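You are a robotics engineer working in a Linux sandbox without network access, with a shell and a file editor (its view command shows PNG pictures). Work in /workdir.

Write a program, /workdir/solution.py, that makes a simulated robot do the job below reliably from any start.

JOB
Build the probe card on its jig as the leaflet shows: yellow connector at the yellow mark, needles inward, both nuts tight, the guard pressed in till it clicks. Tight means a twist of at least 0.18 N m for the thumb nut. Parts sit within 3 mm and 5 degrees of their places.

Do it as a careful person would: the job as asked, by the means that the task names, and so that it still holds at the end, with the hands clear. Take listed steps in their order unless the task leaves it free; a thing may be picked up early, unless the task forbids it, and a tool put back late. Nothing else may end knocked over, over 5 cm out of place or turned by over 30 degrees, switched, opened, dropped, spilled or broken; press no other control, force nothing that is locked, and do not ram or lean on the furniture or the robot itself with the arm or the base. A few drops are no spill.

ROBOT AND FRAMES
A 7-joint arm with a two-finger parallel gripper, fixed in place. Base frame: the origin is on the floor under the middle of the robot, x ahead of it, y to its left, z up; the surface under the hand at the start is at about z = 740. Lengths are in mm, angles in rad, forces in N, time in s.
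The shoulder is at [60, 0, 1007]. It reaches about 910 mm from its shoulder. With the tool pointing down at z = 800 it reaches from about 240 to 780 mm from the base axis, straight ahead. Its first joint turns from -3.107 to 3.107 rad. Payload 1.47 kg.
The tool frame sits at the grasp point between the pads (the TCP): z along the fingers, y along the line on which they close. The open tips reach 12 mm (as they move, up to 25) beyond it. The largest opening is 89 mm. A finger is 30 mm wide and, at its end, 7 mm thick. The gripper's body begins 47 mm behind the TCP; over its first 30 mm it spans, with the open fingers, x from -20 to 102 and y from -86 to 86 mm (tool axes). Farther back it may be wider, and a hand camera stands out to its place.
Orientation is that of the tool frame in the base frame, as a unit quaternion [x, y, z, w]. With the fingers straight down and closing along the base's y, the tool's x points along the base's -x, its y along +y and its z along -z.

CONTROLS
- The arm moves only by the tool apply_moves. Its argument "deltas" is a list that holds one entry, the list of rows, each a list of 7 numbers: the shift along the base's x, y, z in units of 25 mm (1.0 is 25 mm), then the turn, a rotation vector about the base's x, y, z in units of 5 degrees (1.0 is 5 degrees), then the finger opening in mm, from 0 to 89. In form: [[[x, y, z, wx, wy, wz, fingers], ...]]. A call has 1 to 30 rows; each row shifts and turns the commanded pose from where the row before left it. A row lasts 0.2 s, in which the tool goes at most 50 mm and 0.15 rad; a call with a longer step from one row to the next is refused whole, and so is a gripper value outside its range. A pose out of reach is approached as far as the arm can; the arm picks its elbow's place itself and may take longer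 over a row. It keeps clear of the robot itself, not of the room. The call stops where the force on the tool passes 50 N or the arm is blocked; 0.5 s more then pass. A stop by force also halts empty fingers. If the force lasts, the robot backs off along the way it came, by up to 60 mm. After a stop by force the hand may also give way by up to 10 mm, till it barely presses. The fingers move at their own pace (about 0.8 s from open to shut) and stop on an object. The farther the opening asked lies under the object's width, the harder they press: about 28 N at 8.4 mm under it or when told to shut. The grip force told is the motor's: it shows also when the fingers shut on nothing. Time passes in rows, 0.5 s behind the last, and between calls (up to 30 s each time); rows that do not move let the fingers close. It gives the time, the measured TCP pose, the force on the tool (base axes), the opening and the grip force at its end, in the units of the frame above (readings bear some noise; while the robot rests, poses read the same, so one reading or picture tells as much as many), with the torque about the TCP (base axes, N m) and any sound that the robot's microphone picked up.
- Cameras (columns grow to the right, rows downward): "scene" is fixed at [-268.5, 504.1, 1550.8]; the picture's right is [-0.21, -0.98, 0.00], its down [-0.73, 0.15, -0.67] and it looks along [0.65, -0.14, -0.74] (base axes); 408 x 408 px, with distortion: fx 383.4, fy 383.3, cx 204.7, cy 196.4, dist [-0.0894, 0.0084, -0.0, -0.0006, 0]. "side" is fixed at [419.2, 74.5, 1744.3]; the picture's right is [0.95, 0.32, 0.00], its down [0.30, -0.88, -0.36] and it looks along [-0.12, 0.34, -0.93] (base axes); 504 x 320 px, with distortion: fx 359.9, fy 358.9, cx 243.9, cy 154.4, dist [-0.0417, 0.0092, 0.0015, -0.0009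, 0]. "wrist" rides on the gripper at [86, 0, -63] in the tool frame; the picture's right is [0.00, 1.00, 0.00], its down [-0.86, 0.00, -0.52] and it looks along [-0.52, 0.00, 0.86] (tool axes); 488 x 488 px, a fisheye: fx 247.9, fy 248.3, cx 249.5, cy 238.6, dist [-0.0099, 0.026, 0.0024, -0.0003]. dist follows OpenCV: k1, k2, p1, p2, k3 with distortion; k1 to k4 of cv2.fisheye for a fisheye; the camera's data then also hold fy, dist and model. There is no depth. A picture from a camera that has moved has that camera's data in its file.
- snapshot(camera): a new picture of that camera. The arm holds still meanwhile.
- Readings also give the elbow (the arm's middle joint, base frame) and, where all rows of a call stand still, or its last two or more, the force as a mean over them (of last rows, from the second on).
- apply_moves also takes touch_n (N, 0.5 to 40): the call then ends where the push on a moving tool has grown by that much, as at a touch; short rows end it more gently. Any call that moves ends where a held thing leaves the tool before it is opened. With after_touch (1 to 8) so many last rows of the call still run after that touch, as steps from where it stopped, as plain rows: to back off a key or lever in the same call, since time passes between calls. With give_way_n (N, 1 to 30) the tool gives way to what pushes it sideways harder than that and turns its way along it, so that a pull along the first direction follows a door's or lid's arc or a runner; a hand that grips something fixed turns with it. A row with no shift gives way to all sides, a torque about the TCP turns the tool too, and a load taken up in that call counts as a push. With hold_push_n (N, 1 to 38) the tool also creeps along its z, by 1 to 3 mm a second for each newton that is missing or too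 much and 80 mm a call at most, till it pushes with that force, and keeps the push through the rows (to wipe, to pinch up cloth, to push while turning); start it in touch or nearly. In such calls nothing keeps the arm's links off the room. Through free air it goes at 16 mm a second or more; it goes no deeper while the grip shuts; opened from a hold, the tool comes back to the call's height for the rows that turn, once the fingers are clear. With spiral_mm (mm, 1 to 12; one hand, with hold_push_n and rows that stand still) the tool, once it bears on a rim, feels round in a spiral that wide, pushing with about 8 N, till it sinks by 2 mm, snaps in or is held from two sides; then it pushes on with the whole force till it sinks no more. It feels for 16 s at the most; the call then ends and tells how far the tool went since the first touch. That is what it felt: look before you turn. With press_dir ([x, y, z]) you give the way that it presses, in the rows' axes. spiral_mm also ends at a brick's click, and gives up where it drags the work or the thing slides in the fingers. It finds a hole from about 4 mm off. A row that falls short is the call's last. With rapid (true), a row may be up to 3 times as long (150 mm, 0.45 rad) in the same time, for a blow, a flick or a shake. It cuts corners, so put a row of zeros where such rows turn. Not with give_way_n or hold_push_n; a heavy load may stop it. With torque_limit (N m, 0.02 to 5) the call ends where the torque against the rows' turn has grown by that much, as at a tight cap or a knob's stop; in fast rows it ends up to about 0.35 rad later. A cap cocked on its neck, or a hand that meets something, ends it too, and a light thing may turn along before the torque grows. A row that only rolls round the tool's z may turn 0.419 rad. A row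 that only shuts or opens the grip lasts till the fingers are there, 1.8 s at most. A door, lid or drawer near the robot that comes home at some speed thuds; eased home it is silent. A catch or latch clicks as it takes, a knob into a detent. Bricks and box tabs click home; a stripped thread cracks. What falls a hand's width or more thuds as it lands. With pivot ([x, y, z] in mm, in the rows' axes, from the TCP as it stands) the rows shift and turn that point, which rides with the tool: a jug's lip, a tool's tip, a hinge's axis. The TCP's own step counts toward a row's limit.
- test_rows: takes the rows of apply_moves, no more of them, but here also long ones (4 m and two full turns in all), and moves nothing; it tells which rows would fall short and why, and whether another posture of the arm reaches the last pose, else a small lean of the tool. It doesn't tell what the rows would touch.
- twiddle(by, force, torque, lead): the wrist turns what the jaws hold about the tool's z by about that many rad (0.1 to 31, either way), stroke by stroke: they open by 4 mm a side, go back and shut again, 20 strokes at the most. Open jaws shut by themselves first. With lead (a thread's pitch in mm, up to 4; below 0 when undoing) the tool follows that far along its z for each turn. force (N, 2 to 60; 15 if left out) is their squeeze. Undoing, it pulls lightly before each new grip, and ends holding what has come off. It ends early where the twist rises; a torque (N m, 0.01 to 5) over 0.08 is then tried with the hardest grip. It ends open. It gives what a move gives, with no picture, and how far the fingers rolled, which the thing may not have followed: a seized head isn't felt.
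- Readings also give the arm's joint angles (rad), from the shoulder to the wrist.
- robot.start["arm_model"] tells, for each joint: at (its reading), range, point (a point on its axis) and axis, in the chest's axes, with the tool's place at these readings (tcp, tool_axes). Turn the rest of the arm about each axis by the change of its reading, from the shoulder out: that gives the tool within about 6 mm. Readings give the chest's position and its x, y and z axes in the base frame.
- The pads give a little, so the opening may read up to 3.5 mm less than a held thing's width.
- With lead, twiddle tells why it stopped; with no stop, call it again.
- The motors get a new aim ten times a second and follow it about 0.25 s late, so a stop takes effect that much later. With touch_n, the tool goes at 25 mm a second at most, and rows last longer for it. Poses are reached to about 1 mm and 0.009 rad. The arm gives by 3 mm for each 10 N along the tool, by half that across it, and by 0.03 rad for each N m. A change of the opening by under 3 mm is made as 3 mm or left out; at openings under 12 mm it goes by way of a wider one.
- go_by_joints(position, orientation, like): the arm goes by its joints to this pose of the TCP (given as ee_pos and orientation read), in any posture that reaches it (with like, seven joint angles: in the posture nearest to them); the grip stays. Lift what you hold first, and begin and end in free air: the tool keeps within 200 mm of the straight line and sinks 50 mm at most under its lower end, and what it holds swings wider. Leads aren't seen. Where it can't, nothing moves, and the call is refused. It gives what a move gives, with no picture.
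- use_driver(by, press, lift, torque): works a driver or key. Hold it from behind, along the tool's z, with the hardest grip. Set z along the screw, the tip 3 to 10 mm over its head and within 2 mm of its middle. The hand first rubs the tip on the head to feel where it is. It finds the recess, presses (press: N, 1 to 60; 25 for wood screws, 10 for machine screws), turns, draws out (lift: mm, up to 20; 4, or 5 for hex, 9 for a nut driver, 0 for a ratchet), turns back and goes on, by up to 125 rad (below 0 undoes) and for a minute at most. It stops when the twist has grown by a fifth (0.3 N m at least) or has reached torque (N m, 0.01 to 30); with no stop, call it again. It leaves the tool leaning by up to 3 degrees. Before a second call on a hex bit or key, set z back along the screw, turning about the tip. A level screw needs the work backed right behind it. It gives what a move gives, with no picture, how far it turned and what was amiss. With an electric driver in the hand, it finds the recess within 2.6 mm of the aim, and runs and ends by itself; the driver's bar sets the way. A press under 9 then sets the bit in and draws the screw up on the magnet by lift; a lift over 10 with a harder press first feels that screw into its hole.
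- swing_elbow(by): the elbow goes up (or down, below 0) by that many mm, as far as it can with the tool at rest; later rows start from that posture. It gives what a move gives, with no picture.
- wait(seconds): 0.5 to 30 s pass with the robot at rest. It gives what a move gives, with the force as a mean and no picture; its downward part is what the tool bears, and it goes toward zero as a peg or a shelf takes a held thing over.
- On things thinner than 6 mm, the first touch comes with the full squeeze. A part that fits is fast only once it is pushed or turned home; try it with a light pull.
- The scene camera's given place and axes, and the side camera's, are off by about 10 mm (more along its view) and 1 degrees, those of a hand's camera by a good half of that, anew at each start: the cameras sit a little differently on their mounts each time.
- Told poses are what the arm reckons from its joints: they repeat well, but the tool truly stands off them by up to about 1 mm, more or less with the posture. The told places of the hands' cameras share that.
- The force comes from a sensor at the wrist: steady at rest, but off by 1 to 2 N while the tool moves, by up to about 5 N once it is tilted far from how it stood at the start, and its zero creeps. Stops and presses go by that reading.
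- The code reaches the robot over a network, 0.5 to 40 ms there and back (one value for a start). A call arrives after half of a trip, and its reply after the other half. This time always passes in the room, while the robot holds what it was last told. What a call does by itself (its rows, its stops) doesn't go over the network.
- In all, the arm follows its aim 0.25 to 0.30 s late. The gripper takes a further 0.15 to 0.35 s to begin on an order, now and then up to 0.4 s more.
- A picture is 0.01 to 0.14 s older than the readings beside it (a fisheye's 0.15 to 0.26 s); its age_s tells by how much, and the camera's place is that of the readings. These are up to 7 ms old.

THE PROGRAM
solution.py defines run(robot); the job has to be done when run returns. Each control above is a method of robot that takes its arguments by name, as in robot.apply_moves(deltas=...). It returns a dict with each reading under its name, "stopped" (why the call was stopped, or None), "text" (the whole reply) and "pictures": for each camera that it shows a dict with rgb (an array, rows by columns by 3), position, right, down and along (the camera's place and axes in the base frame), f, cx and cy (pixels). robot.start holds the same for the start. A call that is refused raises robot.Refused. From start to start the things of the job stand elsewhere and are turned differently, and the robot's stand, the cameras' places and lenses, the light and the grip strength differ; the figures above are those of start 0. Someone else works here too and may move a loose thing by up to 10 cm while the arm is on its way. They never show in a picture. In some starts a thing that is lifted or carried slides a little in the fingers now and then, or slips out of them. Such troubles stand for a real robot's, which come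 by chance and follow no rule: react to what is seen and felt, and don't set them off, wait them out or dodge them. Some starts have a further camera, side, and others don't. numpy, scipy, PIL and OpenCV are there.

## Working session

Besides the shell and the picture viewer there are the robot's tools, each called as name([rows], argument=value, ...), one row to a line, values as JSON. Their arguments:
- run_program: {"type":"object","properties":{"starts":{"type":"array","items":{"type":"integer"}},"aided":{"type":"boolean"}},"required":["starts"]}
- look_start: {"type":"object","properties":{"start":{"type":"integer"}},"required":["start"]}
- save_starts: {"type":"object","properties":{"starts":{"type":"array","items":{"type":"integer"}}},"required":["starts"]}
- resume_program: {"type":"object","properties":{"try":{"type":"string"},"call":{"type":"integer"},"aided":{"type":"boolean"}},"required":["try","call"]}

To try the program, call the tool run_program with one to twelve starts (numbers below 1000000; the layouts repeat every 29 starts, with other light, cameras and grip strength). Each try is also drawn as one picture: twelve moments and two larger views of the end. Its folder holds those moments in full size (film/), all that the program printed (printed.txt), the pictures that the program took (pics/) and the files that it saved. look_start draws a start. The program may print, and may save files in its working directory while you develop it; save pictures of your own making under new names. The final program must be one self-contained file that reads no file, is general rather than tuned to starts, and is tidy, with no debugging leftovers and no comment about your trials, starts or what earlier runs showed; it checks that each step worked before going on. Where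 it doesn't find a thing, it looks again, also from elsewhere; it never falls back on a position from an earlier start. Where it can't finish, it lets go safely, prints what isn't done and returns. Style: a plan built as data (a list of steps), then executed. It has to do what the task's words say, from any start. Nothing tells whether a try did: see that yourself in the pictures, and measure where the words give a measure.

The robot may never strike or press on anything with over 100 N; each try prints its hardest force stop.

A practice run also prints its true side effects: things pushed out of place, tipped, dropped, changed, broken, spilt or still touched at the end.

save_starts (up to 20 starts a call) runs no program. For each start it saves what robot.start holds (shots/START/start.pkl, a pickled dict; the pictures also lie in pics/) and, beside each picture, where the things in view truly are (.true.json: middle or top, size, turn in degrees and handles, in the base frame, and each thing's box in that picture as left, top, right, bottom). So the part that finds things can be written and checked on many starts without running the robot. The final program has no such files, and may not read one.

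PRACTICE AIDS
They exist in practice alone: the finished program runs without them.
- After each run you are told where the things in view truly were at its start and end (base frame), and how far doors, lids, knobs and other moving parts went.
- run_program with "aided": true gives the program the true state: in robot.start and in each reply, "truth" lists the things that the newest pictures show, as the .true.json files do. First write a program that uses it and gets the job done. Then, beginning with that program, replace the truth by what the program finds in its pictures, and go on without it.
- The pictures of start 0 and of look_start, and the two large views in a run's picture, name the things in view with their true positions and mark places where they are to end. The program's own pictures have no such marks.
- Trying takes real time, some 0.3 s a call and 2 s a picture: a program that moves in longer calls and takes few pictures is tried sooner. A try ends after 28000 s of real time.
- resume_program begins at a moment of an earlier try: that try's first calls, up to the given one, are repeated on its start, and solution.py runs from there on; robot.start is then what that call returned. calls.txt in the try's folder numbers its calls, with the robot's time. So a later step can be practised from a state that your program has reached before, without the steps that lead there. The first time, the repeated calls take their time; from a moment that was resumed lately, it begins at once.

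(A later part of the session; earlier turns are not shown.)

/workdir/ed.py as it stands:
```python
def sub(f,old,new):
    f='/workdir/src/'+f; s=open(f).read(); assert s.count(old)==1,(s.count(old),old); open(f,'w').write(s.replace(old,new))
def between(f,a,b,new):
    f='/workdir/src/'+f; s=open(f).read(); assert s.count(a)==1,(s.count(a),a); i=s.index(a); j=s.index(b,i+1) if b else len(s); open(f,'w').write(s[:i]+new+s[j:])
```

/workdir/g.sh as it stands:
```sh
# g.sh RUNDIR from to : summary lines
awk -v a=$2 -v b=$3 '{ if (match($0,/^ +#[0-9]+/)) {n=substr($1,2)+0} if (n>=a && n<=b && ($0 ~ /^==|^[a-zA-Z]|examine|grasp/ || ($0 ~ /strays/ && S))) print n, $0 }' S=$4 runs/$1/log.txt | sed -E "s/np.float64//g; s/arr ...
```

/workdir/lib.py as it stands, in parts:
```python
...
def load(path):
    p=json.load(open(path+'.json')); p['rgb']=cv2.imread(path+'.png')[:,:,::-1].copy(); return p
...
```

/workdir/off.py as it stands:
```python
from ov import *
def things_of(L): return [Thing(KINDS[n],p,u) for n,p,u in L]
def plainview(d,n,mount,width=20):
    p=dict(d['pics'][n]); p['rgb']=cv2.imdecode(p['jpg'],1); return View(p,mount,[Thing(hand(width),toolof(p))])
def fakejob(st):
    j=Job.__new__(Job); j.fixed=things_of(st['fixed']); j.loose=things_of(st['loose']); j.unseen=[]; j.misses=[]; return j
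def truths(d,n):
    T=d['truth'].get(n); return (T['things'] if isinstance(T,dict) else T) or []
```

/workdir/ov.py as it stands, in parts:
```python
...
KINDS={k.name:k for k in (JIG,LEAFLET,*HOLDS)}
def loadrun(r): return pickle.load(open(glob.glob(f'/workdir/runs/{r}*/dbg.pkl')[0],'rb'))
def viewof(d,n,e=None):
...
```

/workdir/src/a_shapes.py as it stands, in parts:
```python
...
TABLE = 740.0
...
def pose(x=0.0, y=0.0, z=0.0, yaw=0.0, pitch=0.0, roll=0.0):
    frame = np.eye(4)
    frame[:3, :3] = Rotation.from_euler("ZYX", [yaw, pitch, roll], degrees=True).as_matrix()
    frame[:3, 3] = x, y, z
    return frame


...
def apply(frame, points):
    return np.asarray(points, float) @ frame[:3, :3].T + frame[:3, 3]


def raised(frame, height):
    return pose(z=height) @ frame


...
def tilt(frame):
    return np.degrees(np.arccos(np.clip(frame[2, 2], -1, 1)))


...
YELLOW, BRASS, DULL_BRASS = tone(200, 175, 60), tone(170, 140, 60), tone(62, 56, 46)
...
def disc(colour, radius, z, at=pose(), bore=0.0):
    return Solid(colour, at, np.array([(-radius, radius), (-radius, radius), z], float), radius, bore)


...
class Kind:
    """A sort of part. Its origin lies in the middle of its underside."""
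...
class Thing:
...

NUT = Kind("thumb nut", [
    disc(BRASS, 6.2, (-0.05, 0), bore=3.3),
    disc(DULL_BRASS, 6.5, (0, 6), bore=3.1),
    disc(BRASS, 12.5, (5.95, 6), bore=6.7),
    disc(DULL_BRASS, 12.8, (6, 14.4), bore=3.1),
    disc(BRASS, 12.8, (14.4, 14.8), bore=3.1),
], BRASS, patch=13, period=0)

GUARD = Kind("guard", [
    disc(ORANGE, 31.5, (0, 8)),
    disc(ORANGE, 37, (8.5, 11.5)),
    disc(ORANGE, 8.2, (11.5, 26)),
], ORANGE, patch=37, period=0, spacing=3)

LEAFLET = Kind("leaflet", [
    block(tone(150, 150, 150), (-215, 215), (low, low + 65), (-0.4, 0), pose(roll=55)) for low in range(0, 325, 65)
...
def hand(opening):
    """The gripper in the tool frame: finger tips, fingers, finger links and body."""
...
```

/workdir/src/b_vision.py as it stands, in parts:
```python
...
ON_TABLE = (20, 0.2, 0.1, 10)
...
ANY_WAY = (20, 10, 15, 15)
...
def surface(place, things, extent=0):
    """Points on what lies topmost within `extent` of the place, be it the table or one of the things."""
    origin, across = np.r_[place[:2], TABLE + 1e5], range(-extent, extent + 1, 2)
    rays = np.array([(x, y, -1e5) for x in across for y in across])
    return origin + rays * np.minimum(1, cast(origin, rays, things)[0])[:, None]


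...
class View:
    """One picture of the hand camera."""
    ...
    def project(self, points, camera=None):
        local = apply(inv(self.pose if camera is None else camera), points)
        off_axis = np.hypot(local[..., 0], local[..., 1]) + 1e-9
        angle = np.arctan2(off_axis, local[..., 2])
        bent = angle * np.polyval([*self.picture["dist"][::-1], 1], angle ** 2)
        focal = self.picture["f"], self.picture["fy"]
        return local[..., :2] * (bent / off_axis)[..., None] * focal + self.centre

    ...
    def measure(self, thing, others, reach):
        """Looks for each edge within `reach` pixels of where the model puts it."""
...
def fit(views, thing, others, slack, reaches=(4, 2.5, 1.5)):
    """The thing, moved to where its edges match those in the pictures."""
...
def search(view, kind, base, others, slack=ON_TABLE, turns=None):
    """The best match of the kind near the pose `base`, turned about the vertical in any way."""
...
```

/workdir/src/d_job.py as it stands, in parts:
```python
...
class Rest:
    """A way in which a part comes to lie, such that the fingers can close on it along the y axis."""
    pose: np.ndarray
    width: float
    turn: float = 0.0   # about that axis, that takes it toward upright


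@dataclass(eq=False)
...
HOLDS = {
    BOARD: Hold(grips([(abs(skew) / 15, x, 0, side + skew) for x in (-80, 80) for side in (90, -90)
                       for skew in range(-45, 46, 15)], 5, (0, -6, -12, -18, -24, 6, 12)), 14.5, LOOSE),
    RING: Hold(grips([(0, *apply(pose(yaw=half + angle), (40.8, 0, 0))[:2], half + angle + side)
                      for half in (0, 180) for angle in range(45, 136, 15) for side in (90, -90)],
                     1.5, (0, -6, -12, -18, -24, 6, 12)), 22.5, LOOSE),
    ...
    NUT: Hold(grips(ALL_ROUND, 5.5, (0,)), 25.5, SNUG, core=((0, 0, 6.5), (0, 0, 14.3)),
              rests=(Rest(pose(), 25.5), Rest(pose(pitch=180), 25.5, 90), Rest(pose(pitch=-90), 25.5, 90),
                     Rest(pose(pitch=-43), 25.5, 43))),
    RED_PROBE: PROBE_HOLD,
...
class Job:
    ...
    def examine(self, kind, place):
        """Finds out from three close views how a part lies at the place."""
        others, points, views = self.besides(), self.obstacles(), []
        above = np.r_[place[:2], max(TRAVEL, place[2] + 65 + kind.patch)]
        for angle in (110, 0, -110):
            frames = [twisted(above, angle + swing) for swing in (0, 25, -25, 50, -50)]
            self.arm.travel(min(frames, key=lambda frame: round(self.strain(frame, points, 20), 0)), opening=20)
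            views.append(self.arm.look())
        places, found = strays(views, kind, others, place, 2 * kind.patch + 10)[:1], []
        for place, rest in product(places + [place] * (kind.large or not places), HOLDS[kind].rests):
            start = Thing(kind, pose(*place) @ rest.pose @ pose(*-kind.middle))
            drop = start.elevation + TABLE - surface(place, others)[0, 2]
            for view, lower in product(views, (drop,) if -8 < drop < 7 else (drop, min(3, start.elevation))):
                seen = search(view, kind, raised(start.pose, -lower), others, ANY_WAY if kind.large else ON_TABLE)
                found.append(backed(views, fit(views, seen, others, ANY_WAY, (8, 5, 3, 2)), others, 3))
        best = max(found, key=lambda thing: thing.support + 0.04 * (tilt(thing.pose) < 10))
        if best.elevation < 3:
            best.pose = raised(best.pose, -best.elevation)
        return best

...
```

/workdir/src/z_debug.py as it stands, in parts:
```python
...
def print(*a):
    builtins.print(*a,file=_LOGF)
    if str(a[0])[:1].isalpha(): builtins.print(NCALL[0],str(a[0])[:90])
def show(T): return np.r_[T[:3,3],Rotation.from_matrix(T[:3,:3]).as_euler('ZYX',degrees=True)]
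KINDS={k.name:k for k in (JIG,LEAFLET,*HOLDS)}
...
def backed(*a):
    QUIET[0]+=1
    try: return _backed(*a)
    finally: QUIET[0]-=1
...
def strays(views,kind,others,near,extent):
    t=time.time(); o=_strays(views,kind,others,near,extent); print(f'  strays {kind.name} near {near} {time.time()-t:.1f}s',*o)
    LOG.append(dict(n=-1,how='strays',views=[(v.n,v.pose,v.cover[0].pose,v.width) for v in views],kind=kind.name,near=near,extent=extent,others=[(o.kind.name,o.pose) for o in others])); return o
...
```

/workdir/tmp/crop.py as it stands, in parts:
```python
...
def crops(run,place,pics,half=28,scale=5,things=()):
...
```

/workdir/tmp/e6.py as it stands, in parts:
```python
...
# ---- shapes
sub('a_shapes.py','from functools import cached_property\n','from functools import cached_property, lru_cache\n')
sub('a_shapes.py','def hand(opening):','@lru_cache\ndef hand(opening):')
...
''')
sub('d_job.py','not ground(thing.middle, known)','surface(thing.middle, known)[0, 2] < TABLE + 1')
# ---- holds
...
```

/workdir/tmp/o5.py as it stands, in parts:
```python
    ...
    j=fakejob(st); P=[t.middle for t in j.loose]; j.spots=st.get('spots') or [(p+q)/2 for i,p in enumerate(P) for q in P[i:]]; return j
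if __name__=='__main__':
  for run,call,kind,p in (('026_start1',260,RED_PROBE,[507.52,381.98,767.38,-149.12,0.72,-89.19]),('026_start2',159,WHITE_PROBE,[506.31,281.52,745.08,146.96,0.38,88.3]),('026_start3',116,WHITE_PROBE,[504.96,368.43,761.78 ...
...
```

View /workdir/tmp/a.png

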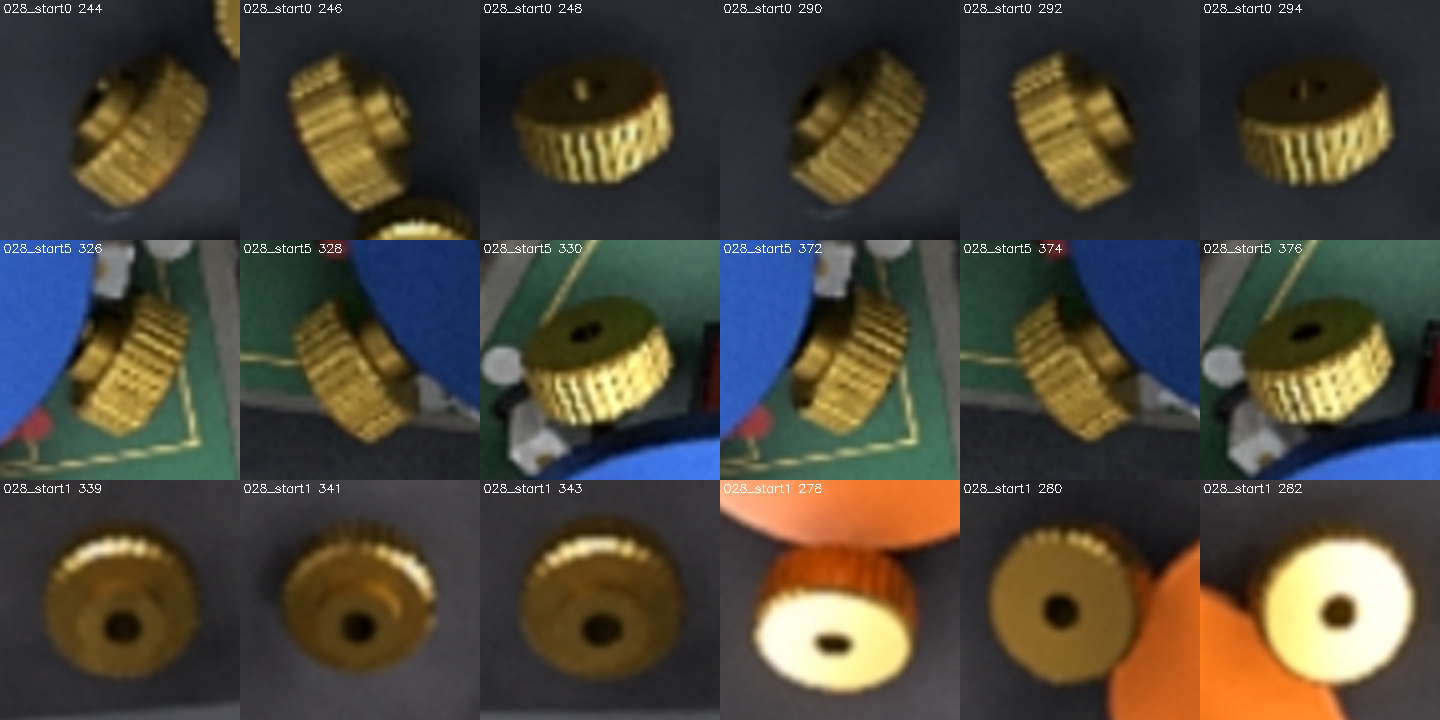

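```bash
cd /workdir && export PYTHONPATH=.:$PYTHONPATH && python3 - <<'E'
from tmp.crop import *
up=Thing(NUT,pose(382.94,259.6,740)); fl=Thing(NUT,pose(382.94,259.6,754.8,0,180))
rows=[crops('028_start1',(383,260,747),[339,341,343],26,8,[t]) for t in (up,fl)]
cv2.imwrite('tmp/a.png',np.vstack(rows))
d=loadrun('028_start1'); mount=d['states'][min(d['states'])]['mount']; V=[plainview(d,n,mount) for n in (339,341,343)]
for t in (up,fl):
    f=fit(V,t,[],ANY_WAY,(8,5,3,2)); print(show(f.pose),f.support,backed(V,f,[],3).support, [v.pose[:3,3]-t.middle for v in V])
E
```

```text
[382.8  259.5  735.2   -3.26   0.57  -1.16] 0.8000135621360955 0.7976478448872989 [array([ 63.55,  53.86, 145.9 ]), array([-76.07,  47.81, 146.11]), array([ 60.59,  59.1 , 135.64])]
[ 383.28  260.24  756.33 -177.91   -2.08 -176.84] 0.49121299815008435 0.4938533418641881 [array([ 63.55,  53.86, 146.47]), array([-76.07,  47.81, 146.68]), array([ 60.59,  59.1 , 136.21])]
```

View /workdir/tmp/a.png

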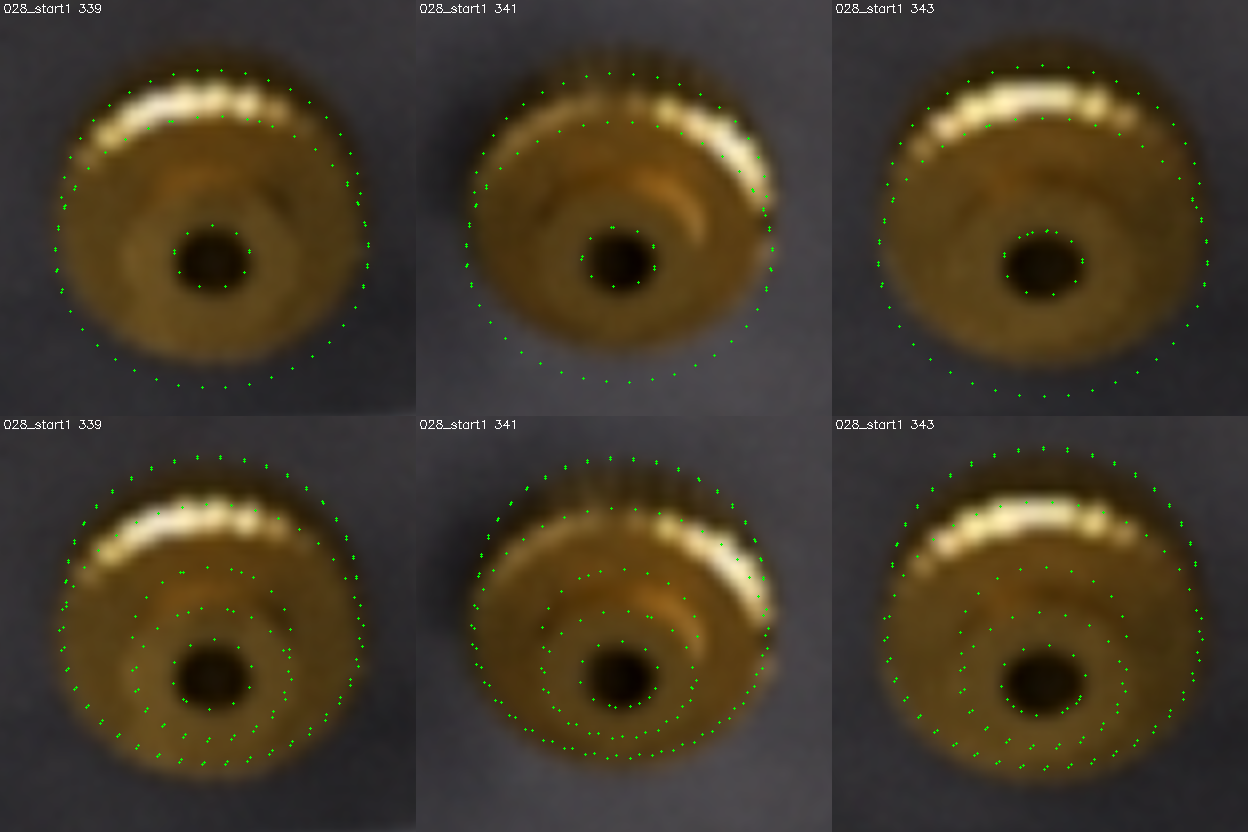

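```bash
cd /workdir && echo start 2; bash g.sh 028_start2 112 600 | sed -E 's/"TRUE/T/; s/, tilt, / t/; s/, elev, / e/' | cut -c1-170
```

```text
start 2
117 white probe 2: CHAOS 14/21
136 examine 17.5s (white probe, (0.8), ([508.1, 406.9, 765.6, 64.3, 7.3, 81.5]) t82 e(19.1), T [-0.0 -0.3 -0.3] {yaw: 66.0, tilt: 84, z: [759.0, 777.0]}")
138 grasp white probe [ 2. 22.7 12.3 -0. 0. 98.4] twist -23 tilt 7 strain 34.0
140 white probe 2: the fingers met something over the white probe
158 examine 22.3s (white probe, (0.8), ([507.9, 406.8, 765.7, 64.2, 7.2, 82.9]) t83 e(19.1), T [ 0.1 -0.2 -0.2] {yaw: 65.0, tilt: 84, z: [759.0, 777.0]}")
161 grasp white probe [ 1.1 27.4 12.4 165.1 -1.8 -96.8] twist 157 tilt 22 strain 34.7
174 examine 15.2s (white probe, (0.8), ([208.8 , 488.8, 747.1, -21.7, -0.4 , 96.8]) t97 e(0.0), T [-0.8 -1.0 0.2] {yaw: -21.0, tilt: 90, z: [740.0, 750.0]}")
176 grasp white probe [ -12.2 26.1 5.8 -155.1 -2.8 -83.8] twist -84 tilt 25 strain 0.6
188 examine 17.7s (white probe, (0.8), ([202.8, 466.7, 755.0, 67.5, 88.9, -10.2]) t89 e(0.0), T [0.6 0.7 0.4] {yaw: 78.0, tilt: 90, z: [740.0, 793.0]}")
190 grasp white probe [ -17.4 -0.0 25.9 0.1 -65. -180. ] twist -5 tilt 24 strain 0.1
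202 examine 14.9s (white probe, (0.8), ([202.4, 477.1, 740.0, -12. , 0.0, -0.5 ]) t1 e(0.0), T [-0.3 0.3 -0.0] {yaw: -12.0, tilt: 0, z: [740.0, 758.0]}")
204 grasp white probe [ 0. -0. 32.5 -0. 0. 180. ] twist -29 tilt 0 strain 0.0
215 == white probe 3 after call 216 t=497.1
217 grasp white probe [ -0. 0. 32.5 180. 0. 180. ] twist -95 tilt 1 strain 0.0
230 == white probe 4 after call 231 t=527.1
232 grasp white probe [ 0. -0. 32.5 180. 0. 180. ] twist 101 tilt 0 strain 0.0
240 white probe 4: CHAOS 18/40
259 examine 17.2s (white probe, (0.8), ([ 587.7, 256.3, 745.2 , -171.8, 0.9, -85.6]) t86 e(0.0), T [ 0.2 0.9 -1.0] {yaw: -172.0, tilt: 90, z: [740.0, 750.0]}")
261 grasp white probe [-12.2 -26.2 10.9 155.0 1.8 93.9] twist 17 tilt 24 strain 3.3
273 examine 15.4s (white probe, (0.8), ([206.8, 486.8 , 755.0, -62.0, 89.2 , 39.8 ]) t89 e(0.0), T [ 0.6 -0.9 0.3] {yaw: -102.0, tilt: 90, z: [740.0, 793.0]}")
275 grasp white probe [-13. 0.1 9. -0.5 90. 0. ] twist -5 tilt 1 strain 0.1
286 examine 16.4s (white probe, (0.9), ([ 211.4, 474.1, 755.0, -151.9, 89.6, 40.7]) t90 e(0.0), T [0.5 0.3 0.7] {yaw: 168.0, tilt: 90, z: [740.0, 793.0]}")
288 grasp white probe [-17.4 0.0 25.9 -0.2 -65. 180. ] twist -92 tilt 25 strain 0.4
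300 examine 17.8s (white probe, (0.8), ([201.2, 475.9 , 740.1, -11.7, -0.3, 1.2]) t1 e(0.0), T [-0.8 -0.2 -0.1] {yaw: -11.0, tilt: 0, z: [740.0, 758.0]}")
302 grasp white probe [ -0. 0. 32.5 180. 0. 180. ] twist -95 tilt 1 strain 0.0
313 == clamp ring onto the studs after call 314 t=712.1
315 grasp clamp ring [ 0. -40.8 26.5 -0. 0. 180. ] twist -23 tilt 0 strain 1.5
323 clamp ring onto the studs: CHAOS 21/47
342 examine 23.2s (clamp ring, (0.8), ([470.4 , 312.0, 755.9, 32.3 , -1.4, 0.2]) t1 e(13.5), T [0.2 1.0 0.6] {yaw: 33.0, tilt: 1, z: [754.0, 767.0]}")
349 examine 22.8s (thumb nut, (0.6), ([ 438.1, 294.0, 758.0, -176.3, 0.3, -161.8]) t162 e(0.0), T [ 0.4 -0.6 3.3] {yaw: -170.0, tilt: 1, z: [740.0, 756.0]}")
352 grasp thumb nut [ -0.1 2.1 -18.1 -89.8 -25. -0.3] twist 125 tilt 7 strain 58.6
354 clamp ring onto the studs: the fingers met something over the thumb nut
372 examine 23.3s (thumb nut, (0.6), ([438.3, 289.6, 740.0, -0.1 , 0.3 , -0.4]) t1 e(0.0), T [-0.4 0.2 0.4] {yaw: -170.0, tilt: 1, z: [740.0, 756.0]}")
374 grasp thumb nut [ -2.2 3.3 37.4 120. 0. 179.5] twist -82 tilt 0 strain 53.2
376 clamp ring onto the studs: the fingers met something over the thumb nut
394 examine 24.9s (thumb nut, (0.6), ([438.7, 289.0, 740.3 , 0.6, -0.8, -2.5]) t3 e(0.0), T [-0.6 0.6 0.2] {yaw: -170.0, tilt: 1, z: [740.0, 756.0]}")
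396 grasp thumb nut [ 0.3 -1.2 37.3 15. 0. -177.3] twist 22 tilt 0 strain 54.8
398 clamp ring onto the studs: the fingers met something over the thumb nut
416 examine 29.1s (thumb nut, (0.7), ([439.6, 289.9, 740.1, -10.8, -1.6, 0.3]) t2 e(0.0), T [-1.4 -0.2 0.3] {yaw: -170.0, tilt: 1, z: [740.0, 756.0]}")
418 grasp thumb nut [ 0.7 12. 37.3 90. 0. -178.3] twist -41 tilt 0 strain 49.7
420 clamp ring onto the studs: the fingers met something over the thumb nut
438 examine 22.4s (thumb nut, (0.4), ([439.1, 289.5, 740.2, 0.4, -2.1, -1.1]) t2 e(0.0), T [-0.9 0.3 0.2] {yaw: -170.0, tilt: 1, z: [740.0, 756.0]}")
445 examine 27.5s (thumb nut, (0.1), ([368.2, 191.2, 777.5, -1.3, -5.8, 4.2]) t7 e(36.7), T [ 64.1 97.3 -51.0] {yaw: -170.0, tilt: 1, z: [740.0, 756.0]}")
452 examine 27.1s (thumb nut, (0.1), ([441.5, 130.1, 747.7, -52.5, -58.3, 6.0]) t59 e(0.0), T [-67.4 105.3 92. ] {yaw: -170.0, tilt: 1, z: [740.0, 756.0]}")
454 grasp clamp ring [ 20.4 -35.3 26.5 30. 0. 180. ] twist -29 tilt 1 strain 0.0
466 == thumb nut 1 after call 467 t=1158.4
468 grasp thumb nut [ 0. 0. 30.5 45. 0. 180. ] twist -14 tilt 0 strain 0.0
479 == thumb nut 2 after call 480 t=1177.7
479 thumb nut 2: no thumb nut lies ready
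498 examine 27.0s (thumb nut, (0.8), ([438.7, 289.2 , 740.3, -4.3, -0.4, -2.9]) t3 e(0.0), T [-0.7 0.4 -0.8 ] {yaw: -170.0, tilt: 0, z: [740.0, 755.0]}")
500 grasp thumb nut [ 0. 0. 30.5 45. 0. 180. ] twist -4 tilt 3 strain 0.0
508 thumb nut 2: CHAOS 3/16
527 examine 17.3s (thumb nut, (0.8), ([468.2 , 290.3, 740.2, -43.5, -2.0, -0.2]) t2 e(0.0), T [-0.3 0.2 -0.7] {yaw: -128.0, tilt: 180, z: [740.0, 755.0]}")
529 grasp thumb nut [ -0. 0. 30.5 -0. 0. 180. ] twist 78 tilt 2 strain 0.0
547 examine 14.3s (thumb nut, (0.7), ([454.5, 481.6, 784.4, -4.4, -13.8, 16.0]) t21 e(42.1), T [-0.6 0.2 3.9] {yaw: -34.0, tilt: 156, z: [783.0, 808.0]}")
547 thumb nut 2: the thumb nut is not seen in its place
566 examine 16.2s (thumb nut, (0.7), ([454.6 , 481.7, 784.6, -0.8, -14.4 , 14.6]) t20 e(42.4), T [-0.8 0.0 3.7] {yaw: -34.0, tilt: 156, z: [783.0, 808.0]}")
568 grasp thumb nut [ -0. 0. 30.5 45. 0. 180. ] twist 4 tilt 20 strain 1.3
585 examine 20.1s (thumb nut, (0.8), ([453.1, 480.2, 778.5 , -0.0, 0.0, -0.5]) t1 e(38.4), T [-1.1 0.6 5.0] {yaw: -13.0, tilt: 180, z: [783.0, 798.0]}")
585 == guard into the ring after call 586 t=1390.2
587 grasp guard [ -0. 0. 39. 60. 0. 180.] twist -10 tilt 0 strain 0.0
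595 guard into the ring: CHAOS 4/14
```

```bash
cd /workdir && f() { echo start $1; bash g.sh 028_start$1 $2 $3 | sed -E 's/"TRUE/T/; s/, tilt, / t/; s/, elev, / e/' | cut -c1-170; }; f 3 305 520; f 4 255 345; f 0 80 125
```

```text
start 3
312 clamp ring onto the studs: CHAOS 20/36
331 examine 22.2s (clamp ring, (0.9), ([518.6, 285.4, 751.1, 133.9, -0.0, -12.4]) t12 e(0.0), T [-0.5 0.3 0.6] {yaw: 134.0, tilt: 13, z: [740.0, 772.0]}")
338 examine 29.1s (thumb nut, (0.6), ([557.9, 276.5, 741.6, 4.4, -13.3, -6.7]) t15 e(0.0), T [0.0 1.7 0.3 ] {yaw: 84.0, tilt: 12, z: [738.0, 760.0]}")
340 grasp thumb nut [ -0.6 2.5 36.5 -75. 12. 180. ] twist 100 tilt 11 strain 52.5
352 examine 15.0s (thumb nut, (0.2), ([ 174.2 , 500.0, 750.5, -127.2 , -73.4, -8.6]) t74 e(0.0), T [-2.8 14.8 -4.7] {yaw: -45.0, tilt: 1, z: [740.0, 755.0]}")
359 examine 26.4s (thumb nut, (0.2), ([497.9, 413.4 , 764.1, -68. , -82.9, -42.8]) t85 e(12.0), T [ -14.8 -118.4 -143.8] {yaw: -128.0, tilt: 0, z: [740.0, 755.0]}")
366 examine 23.3s (thumb nut, (0.1), ([ 590.9, 33.5, 753.2, -123.8, -80.9, -101.9 ]) t92 e(0.0), T [ -22.7 -23.2 -395.9] {yaw: -128.0, tilt: 0, z: [740.0, 755.0]}")
368 clamp ring onto the studs: the clamp ring is not where it was seen
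387 examine 18.6s (clamp ring, (0.0), ([517.7, 284.5, 740. , 0. , 0. , 0. ]) t0 e(0.0), T [-310.7 241.4 9.6 ] {yaw: -10.0, tilt: 10, z: [735.0, 773.0]}")
393 examine 21.5s (clamp ring, (0.8), ([205.5, 525.4, 749.5 , 169.7, -3.7, 9.8]) t11 e(0.0), T [-1.0 -0.0 0.2] {yaw: -10.0, tilt: 10, z: [735.0, 773.0]}")
400 examine 23.2s (guard, (0.9), ([388.3, 255.9, 740.0, 3.0, 0.0, -0.0]) t0 e(0.0), T [-0.3 0.0 -0.0] {yaw: -120.0, tilt: 0, z: [740.0, 766.0]}")
406 examine 31.1s (thumb nut, (0.8), ([337.8, 329.9, 740.1, -16.6, 0.3 , -1.2 ]) t1 e(0.0), T [ 0.1 -0.0 -0.6] {yaw: -128.0, tilt: 0, z: [740.0, 755.0]}")
413 examine 33.7s (thumb nut, (0.1), ([364.6, 193.9, 783.6 , 3.3, -6.2, 6.0]) t9 e(42.6), T [-22.5 133.0 -56.1] {yaw: -128.0, tilt: 0, z: [740.0, 755.0]}")
419 examine 27.7s (thumb nut, (0.3), ([ 490.5, 416. , 769.4, -66.9, -82.4, -135.8]) t95 e(15.3), T [ -19.7 140.3 -112.8] {yaw: -128.0, tilt: 0, z: [740.0, 755.0]}")
425 examine 32.8s (thumb nut, (0.1), ([250.0, 282.8, 776.1, 0.2, 4.2, -3.2]) t5 e(35.6), T [ 90.0 47.9 -27.3] {yaw: -128.0, tilt: 0, z: [740.0, 755.0]}")
427 grasp clamp ring [ 28.8 28.8 26.5 -45. 0. 180. ] twist -48 tilt 10 strain 0.0
440 == thumb nut 1 after call 441 t=1077.0
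442 grasp thumb nut [ -0. 0. 30.5 75. 0. 180. ] twist -8 tilt 1 strain 0.0
453 == thumb nut 2 after call 454 t=1096.7
453 thumb nut 2: no thumb nut lies ready
472 examine 24.8s (thumb nut, (0.8), ([186.4 , 491.7, 740.2, -17.4, 1.7, -1.2]) t2 e(0.0), T [ 0.2 0.3 -0.7] {yaw: -45.0, tilt: 0, z: [740.0, 755.0]}")
474 grasp thumb nut [ 0. -0. 30.5 90. 0. 180. ] twist 2 tilt 2 strain 0.0
482 thumb nut 2: CHAOS 11/20
501 examine 23.3s (thumb nut, (0.7), ([327.3, 508.1, 740.1, -22.4, 1.1, -1.1]) t2 e(0.0), T [ 0.5 0.0 -0.6] {yaw: 162.0, tilt: 180, z: [740.0, 755.0]}")
503 grasp thumb nut [ -0. 0. 30.5 90. 0. 180. ] twist -6 tilt 2 strain 0.0
520 examine 26.5s (thumb nut, (0.8), ([ 452.0, 480.9, 778.7 , -114.0, -2.4, -1.2]) t3 e(38.4), T [0.0 0.5 4.8] {yaw: 139.0, tilt: 180, z: [783.0, 798.0]}")
520 == guard into the ring after call 521 t=1223.0
start 4
262 white probe 3: CHAOS 10/23
281 examine 15.0s (white probe, (0.8), ([497.6, 201.1, 745.0, 130.9, -0.1, 86.7]) t87 e(0.0), T [-0.2 -0.4 -0.2] {yaw: 132.0, tilt: 90, z: [740.0, 750.0]}")
283 grasp white probe [ -12.2 26.2 10.4 -155.0 1.3 -92.9] twist 73 tilt 25 strain 2.5
287 white probe 3: the fingers closed to 0 mm on the white probe
305 examine 17.0s (white probe, (0.8), ([513.4, 137.6, 745.0, 131.8, 0.3, 87.8]) t88 e(0.0), T [-0.2 -0.4 0.0] {yaw: 133.0, tilt: 90, z: [740.0, 750.0]}")
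307 grasp white probe [ -12.2 26.2 9.9 -155.0 0.9 -91.9] twist 64 tilt 25 strain 2.6
319 examine 18.3s (white probe, (0.9), ([260.1, 438.3, 755.0, 57.9, 89.1, -13.8]) t89 e(0.0), T [ 0.6 -0.3 -0.6] {yaw: 29.0, tilt: 90, z: [740.0, 793.0]}")
321 grasp white probe [-17.4 -0.0 25.9 0.2 -65. 180. ] twist -6 tilt 24 strain 0.2
333 examine 20.4s (white probe, (0.6), ([221.5, 454.0, 740.5, -13.8, -0.4, 5.6]) t6 e(0.0), T [ 0.3 -1.9 -0.2] {yaw: -15.0, tilt: 0, z: [740.0, 758.0]}")
335 grasp white probe [ 2.6 -0. 33.9 180. -6. 180. ] twist 0 tilt 6 strain 0.0
start 0
80 grasp red probe [ -0. 0. 32.5 -180. 0. -180. ] twist -143 tilt 0 strain 0.7
85 red probe 4: the fingers closed to 0 mm on the red probe
104 examine 21.9s (red probe, (0.8), ([ 42.4, 569.7, 740.1, 56.0, -0.4, -0.0]) t0 e(0.0), T [ 1.3 -0.3 -0.0] {yaw: 57.0, tilt: 0, z: [740.0, 758.0]}")
106 grasp red probe [ 0. -0. 32.5 180. 0. 180. ] twist -144 tilt 0 strain 0.7
118 == white probe 1 after call 119 t=240.6
120 grasp white probe [ 2.6 -0. 33.9 -0. 6. 180. ] twist 25 tilt 6 strain 0.0
```

```bash
cd /workdir && export PYTHONPATH=.:$PYTHONPATH && python3 - <<'E'
from ed import *
between('a_shapes.py','NUT = Kind("thumb nut"','GUARD = Kind','''NUT = Kind("thumb nut", [
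    disc(BRASS, 6.4, (0, 6), bore=3.3),
    disc(DULL_BRASS, 3.3, (-0.05, 14.85), bore=3.1),
    disc(BRASS, 12.7, (5.95, 6), bore=3.3),
    disc(DULL_BRASS, 12.8, (6, 14.4), bore=3.1),
    disc(BRASS, 12.8, (14.4, 14.8), bore=3.1),
], BRASS, patch=13, period=0)

NUT_ON_RIM = Kind("thumb nut", [    # polished brass is bright only where it faces up
    disc(BRASS, 6.4, (0, 6)),
    disc(BRASS, 12.8, (6, 14.8)),
    disc(DULL_BRASS, 12.6, (5.9, 14.9)),
], BRASS, patch=13, period=0)

''')
sub('d_job.py','''    turn: float = 0.0   # about that axis, that takes it toward upright
''','''    turn: float = 0.0   # about that axis, that takes it toward upright
    looks: Kind = None  # its model, if it looks different there
''')
sub('d_job.py','''              rests=(Rest(pose(), 25.5), Rest(pose(pitch=180), 25.5, 90), Rest(pose(pitch=-90), 25.5, 90),
                     Rest(pose(pitch=-43), 25.5, 43))),''','''              rests=(Rest(pose(), 25.5), Rest(pose(pitch=180), 25.5, 90), Rest(pose(pitch=-43), 25.5, 43),
                     Rest(pose(pitch=-90), 25.5, 90, NUT_ON_RIM))),''')
between('d_job.py','        places, found = strays(views, kind, others, place, 2','        if best.elevation < 3:','''        places, found = strays(views, kind, others, place, 2 * kind.patch + 10)[:1], []
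        for place, rest in product(places + [place] * (kind.large or not places), HOLDS[kind].rests):
            model = rest.looks or kind
            start = Thing(model, pose(*place) @ rest.pose @ pose(*-model.middle))
            drop = start.elevation + TABLE - surface(place, others)[0, 2]
            for view, lower in product(views, (drop,) if -8 < drop < 7 else (drop, min(3, start.elevation))):
                seen = search(view, model, raised(start.pose, -lower), others, ANY_WAY if kind.large else ON_TABLE)
                found.append(backed(views, fit(views, seen, others, ANY_WAY, (8, 5, 3, 2)), others, 3))
        best = max(found, key=lambda thing: thing.support + 0.04 * ((tilt(thing.pose) < 10) + min(0, thing.elevation + 2)))
''')
E
cat > tmp/ex.py <<'E'
# offline examine on logged cases: ex.py kindname runs...
from off import *
import off
def cases(name,runs):
    for r in runs:
      for f in sorted(glob.glob(f'/workdir/runs/{r}*/dbg.pkl')):
        run=f.split('/')[-2]; d=pickle.load(open(f,'rb')); seen=[]
        for e in d['log']:
            if e['how']=='strays' and e['kind']==name and e['extent']<300:
                n=e['views'][-1][0]; key={'thumb nut':'nut','clamp ring':'ring'}.get(name,name)
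                T=[x for x in truths(d,n) if key in x['name'] and norm(np.array(x['centre'][:2])-e['near'][:2])<30]
                if not T: continue
                T=min(T,key=lambda x:norm(np.array(x['centre'])-e['near']))
                if sum(norm(np.array(T['centre'])-c)<2 for c in seen)>=2: continue
                seen.append(np.array(T['centre'])); yield run,d,e,T
def replay(d,e):
    V=[]
    for n,cam,tl,w in e['views']:
        p=dict(d['pics'][n]); p['rgb']=cv2.imdecode(p['jpg'],1); v=View(p,np.eye(4),[Thing(hand(w),tl)]); v.pose=cam; V.append(v)
    j=Job.__new__(Job); j.fixed=[Thing(KINDS[k],p) for k,p in e['others']]; j.loose=[]; j.misses=[]; it=iter(V)
    class A:
        def travel(s,*a,**k): pass
        def look(s): return next(it)
    j.arm=A(); j.strain=lambda *a:0
    import dev; F=[]; b=dev.backed
    def bb(*a): F.append(b(*a)); return F[-1]
    dev.backed=bb
    try: best=j.examine(KINDS[e['kind']],e['near'])
    finally: dev.backed=b
    return best,F,V
if __name__=='__main__':
    for run,d,e,T in cases(sys.argv[1],sys.argv[2:]):
        best,F,V=replay(d,e); mid=apply(best.pose,{'thumb nut':(0,0,7.5),'guard':(0,0,13)}.get(e['kind'],(-11.5,0,9)))
        wrong=max([f for f in F if abs(tilt(f.pose)-T['tilt'])>25],key=lambda f:f.support,default=best); right=max([f for f in F if abs(tilt(f.pose)-T['tilt'])<=25],key=lambda f:f.support,default=Thing(best.kind,best.pose))
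        print(run,e['views'][0][0],'true',T['tilt'],T['foot_top_z'],f"| got {tilt(best.pose):.0f} s{best.support:.2f} d{(T['centre']-mid).round(1)} | right {right.support:.2f} wrong {wrong.support:.2f} t{tilt(wrong.pose):.0f} e{wrong.elevation:.0f}",'BAD'*(abs(tilt(best.pose)-T['tilt'])>15 or best.support<.55),flush=True)
E
time python3 tmp/ex.py "thumb nut" 028 026
```

```text
Traceback (most recent call last):
  File "/workdir/tmp/ex.py", line 35, in <module>
    print(run,e['views'][0][0],'true',T['tilt'],T['foot_top_z'],f"| got {tilt(best.pose):.0f} s{best.support:.2f} d{(T['centre']-mid).round(1)} | right {right.support:.2f} wrong {wrong.support:.2f} t{tilt(wrong.pose):.0f} e{wrong.elevation:.0f}",'BAD'*(abs(tilt(best.pose)-T['tilt'])>15 or best.support<.55),flush=True)
                                                                                                                                                                                                                                                      ~~~~~^^~~~~~~~~~~~~~~~~~~~~~~~~~~~~~~~~~~~~~~~~~~~~~~~~~~~~~~
TypeError: can't multiply sequence by non-int of type 'numpy.bool'

real	0m5.559s
user	0m5.654s
sys	0m0.072s
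```

```bash
cd /workdir && export PYTHONPATH=.:$PYTHONPATH && sed -i "s/'BAD'\*(abs/'BAD'*int(abs/" tmp/ex.py && time python3 tmp/ex.py "thumb nut" 028 026
```

```text
028_start0 244 true 90 [738.0, 768.0] | got 90 s0.59 d[-0.3  1.2  0.2] | right 0.59 wrong 0.38 t14 e3 
028_start0 290 true 90 [738.0, 768.0] | got 90 s0.59 d[-0.9  1.3  0.2] | right 0.59 wrong 0.36 t12 e3 
028_start0 303 true 0 [789.0, 804.0] | got 3 s0.88 d[0.7 0.3 0.6] | right 0.88 wrong 0.42 t175 e49 
028_start0 404 true 0 [789.0, 804.0] | got 4 s0.90 d[ 2.3 -0.2  0.7] | right 0.90 wrong 0.55 t171 e51 
028_start1 278 true 20 [736.0, 762.0] | got 17 s0.67 d[ 0.8  0.5 -0.1] | right 0.67 wrong 0.54 t164 e4 
028_start1 337 true 180 [740.0, 755.0] | got 180 s0.76 d[ 1.1  0.3 -0.4] | right 0.76 wrong 0.76 t1 e-5 
028_start1 362 true 180 [740.0, 755.0] | got 179 s0.74 d[ 0.5  0.1 -0.5] | right 0.74 wrong 0.73 t2 e-6 
028_start1 391 true 0 [740.0, 755.0] | got 3 s0.78 d[ 0.5  0.1 -0.8] | right 0.78 wrong 0.64 t177 e5 
028_start2 346 true 1 [740.0, 756.0] | got 8 s0.71 d[-0.8  1.3 -0.3] | right 0.71 wrong 0.29 t87 e-2 
028_start2 369 true 1 [740.0, 756.0] | got 4 s0.61 d[-0.2  0.   0.1] | right 0.61 wrong 0.25 t95 e-2 
028_start2 524 true 180 [740.0, 755.0] | got 179 s0.78 d[ 0.1  0.3 -0.5] | right 0.78 wrong 0.80 t2 e-5 
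028_start2 544 true 156 [783.0, 808.0] | got 157 s0.77 d[-0.3  0.7 -1.3] | right 0.77 wrong 0.73 t22 e42 
028_start2 563 true 156 [783.0, 808.0] | got 20 s0.78 d[-1.7 -0.8  3.3] | right 0.77 wrong 0.78 t20 e42 BAD
028_start2 582 true 180 [783.0, 798.0] | got 180 s0.85 d[-1.1  0.6 -0.5] | right 0.85 wrong 0.81 t1 e38 
028_start3 335 true 12 [738.0, 760.0] | got 165 s0.60 d[ 1.7  1.  -6.8] | right 0.56 wrong 0.60 t165 e6 BAD
028_start3 349 true 1 [740.0, 755.0] | got 2 s0.19 d[ 0.5 -0.2  0.3] | right 0.19 wrong 0.23 t97 e-3 BAD
028_start3 403 true 0 [740.0, 755.0] | got 1 s0.76 d[ 0.1 -0.  -0.7] | right 0.76 wrong 0.66 t178 e5 
028_start3 469 true 0 [740.0, 755.0] | got 2 s0.76 d[ 0.3  0.2 -0.7] | right 0.76 wrong 0.63 t177 e4 
028_start3 498 true 180 [740.0, 755.0] | got 179 s0.71 d[ 0.4 -0.3 -0.5] | right 0.71 wrong 0.70 t2 e-5 
028_start3 517 true 180 [783.0, 798.0] | got 3 s0.77 d[ 0.7 -0.2  4.7] | right 0.78 wrong 0.77 t3 e38 BAD
028_start4 414 true 0 [757.0, 772.0] | got 4 s0.76 d[ 0.1 -0.8  0.3] | right 0.76 wrong 0.65 t177 e21 
028_start5 326 true 90 [752.0, 788.0] | got 87 s0.56 d[-1.8  0.8  0.1] | right 0.56 wrong 0.45 t21 e16 
028_start5 340 true 0 [740.0, 755.0] | got 36 s0.39 d[-2.4  2.5 -2.8] | right 0.21 wrong 0.39 t36 e0 BAD
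028_start5 372 true 90 [752.0, 788.0] | got 88 s0.63 d[-1.8  0.9 -0. ] | right 0.63 wrong 0.42 t27 e15 
028_start5 386 true 0 [789.0, 804.0] | got 2 s0.85 d[-0.   0.7  1.4] | right 0.85 wrong 0.47 t169 e47 
026_start5 597 true 171 [763.0, 783.0] | got 173 s0.71 d[-0.8  0.2 -0.8] | right 0.71 wrong 0.61 t5 e21 
026_start5 635 true 171 [763.0, 783.0] | got 174 s0.71 d[-0.6  0.  -1. ] | right 0.71 wrong 0.61 t5 e21 
real	2m29.807s
user	2m28.875s
sys	0m0.377s
```

```bash
cd /workdir && export PYTHONPATH=.:$PYTHONPATH && cat > tmp/exv.py <<'E'
from tmp.ex import *
def pic(v,th,others,half=26,sc=6):
    c=v.project(th.middle); M=np.array([[sc,0,sc*(half-c[0])],[0,sc,sc*(half-c[1])]],float)
    im=cv2.warpAffine(np.ascontiguousarray(v.picture['rgb'][:,:,::-1]),M,(2*half*sc,)*2,flags=cv2.INTER_CUBIC)
    pts,px,nr,_,found=v.measure(th,others,1.5); P=v.project(apply(th.pose,pts))
    for p,q,n,f in zip(P,px,nr,found): cv2.circle(im,tuple(int(round(x)) for x in M@np.r_[p,1]),2,(255,255,0) if f and abs((p-q)@n)<.9 else (255,0,255),-1)
    return im
rows=[]; want=[tuple(a.split(':')) for a in sys.argv[2:]]
for run,d,e,T in cases(sys.argv[1],sorted({w[0] for w in want})):
    if (run,str(e['views'][0][0])) in want:
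        best,F,V=replay(d,e); rows.append(np.hstack([pic(v,best,[Thing(KINDS[k],p) for k,p in e['others']]) for v in V])); print(run,best.support)
rows+=[rows[0]*0]*(len(rows)%2); cv2.imwrite('tmp/a.png',np.vstack([np.hstack(rows[i:i+2]) for i in range(0,len(rows),2)]))
E
python3 tmp/exv.py "thumb nut" 028_start0:244 028_start5:326 028_start3:349 028_start3:403 028_start5:340 028_start1:362
```

```text
028_start0 0.5930243930677496
028_start1 0.7431663105305262
028_start3 0.1918627707271743
028_start3 0.7562384296333868
028_start5 0.5561767450037022
028_start5 0.3925060739132209
```

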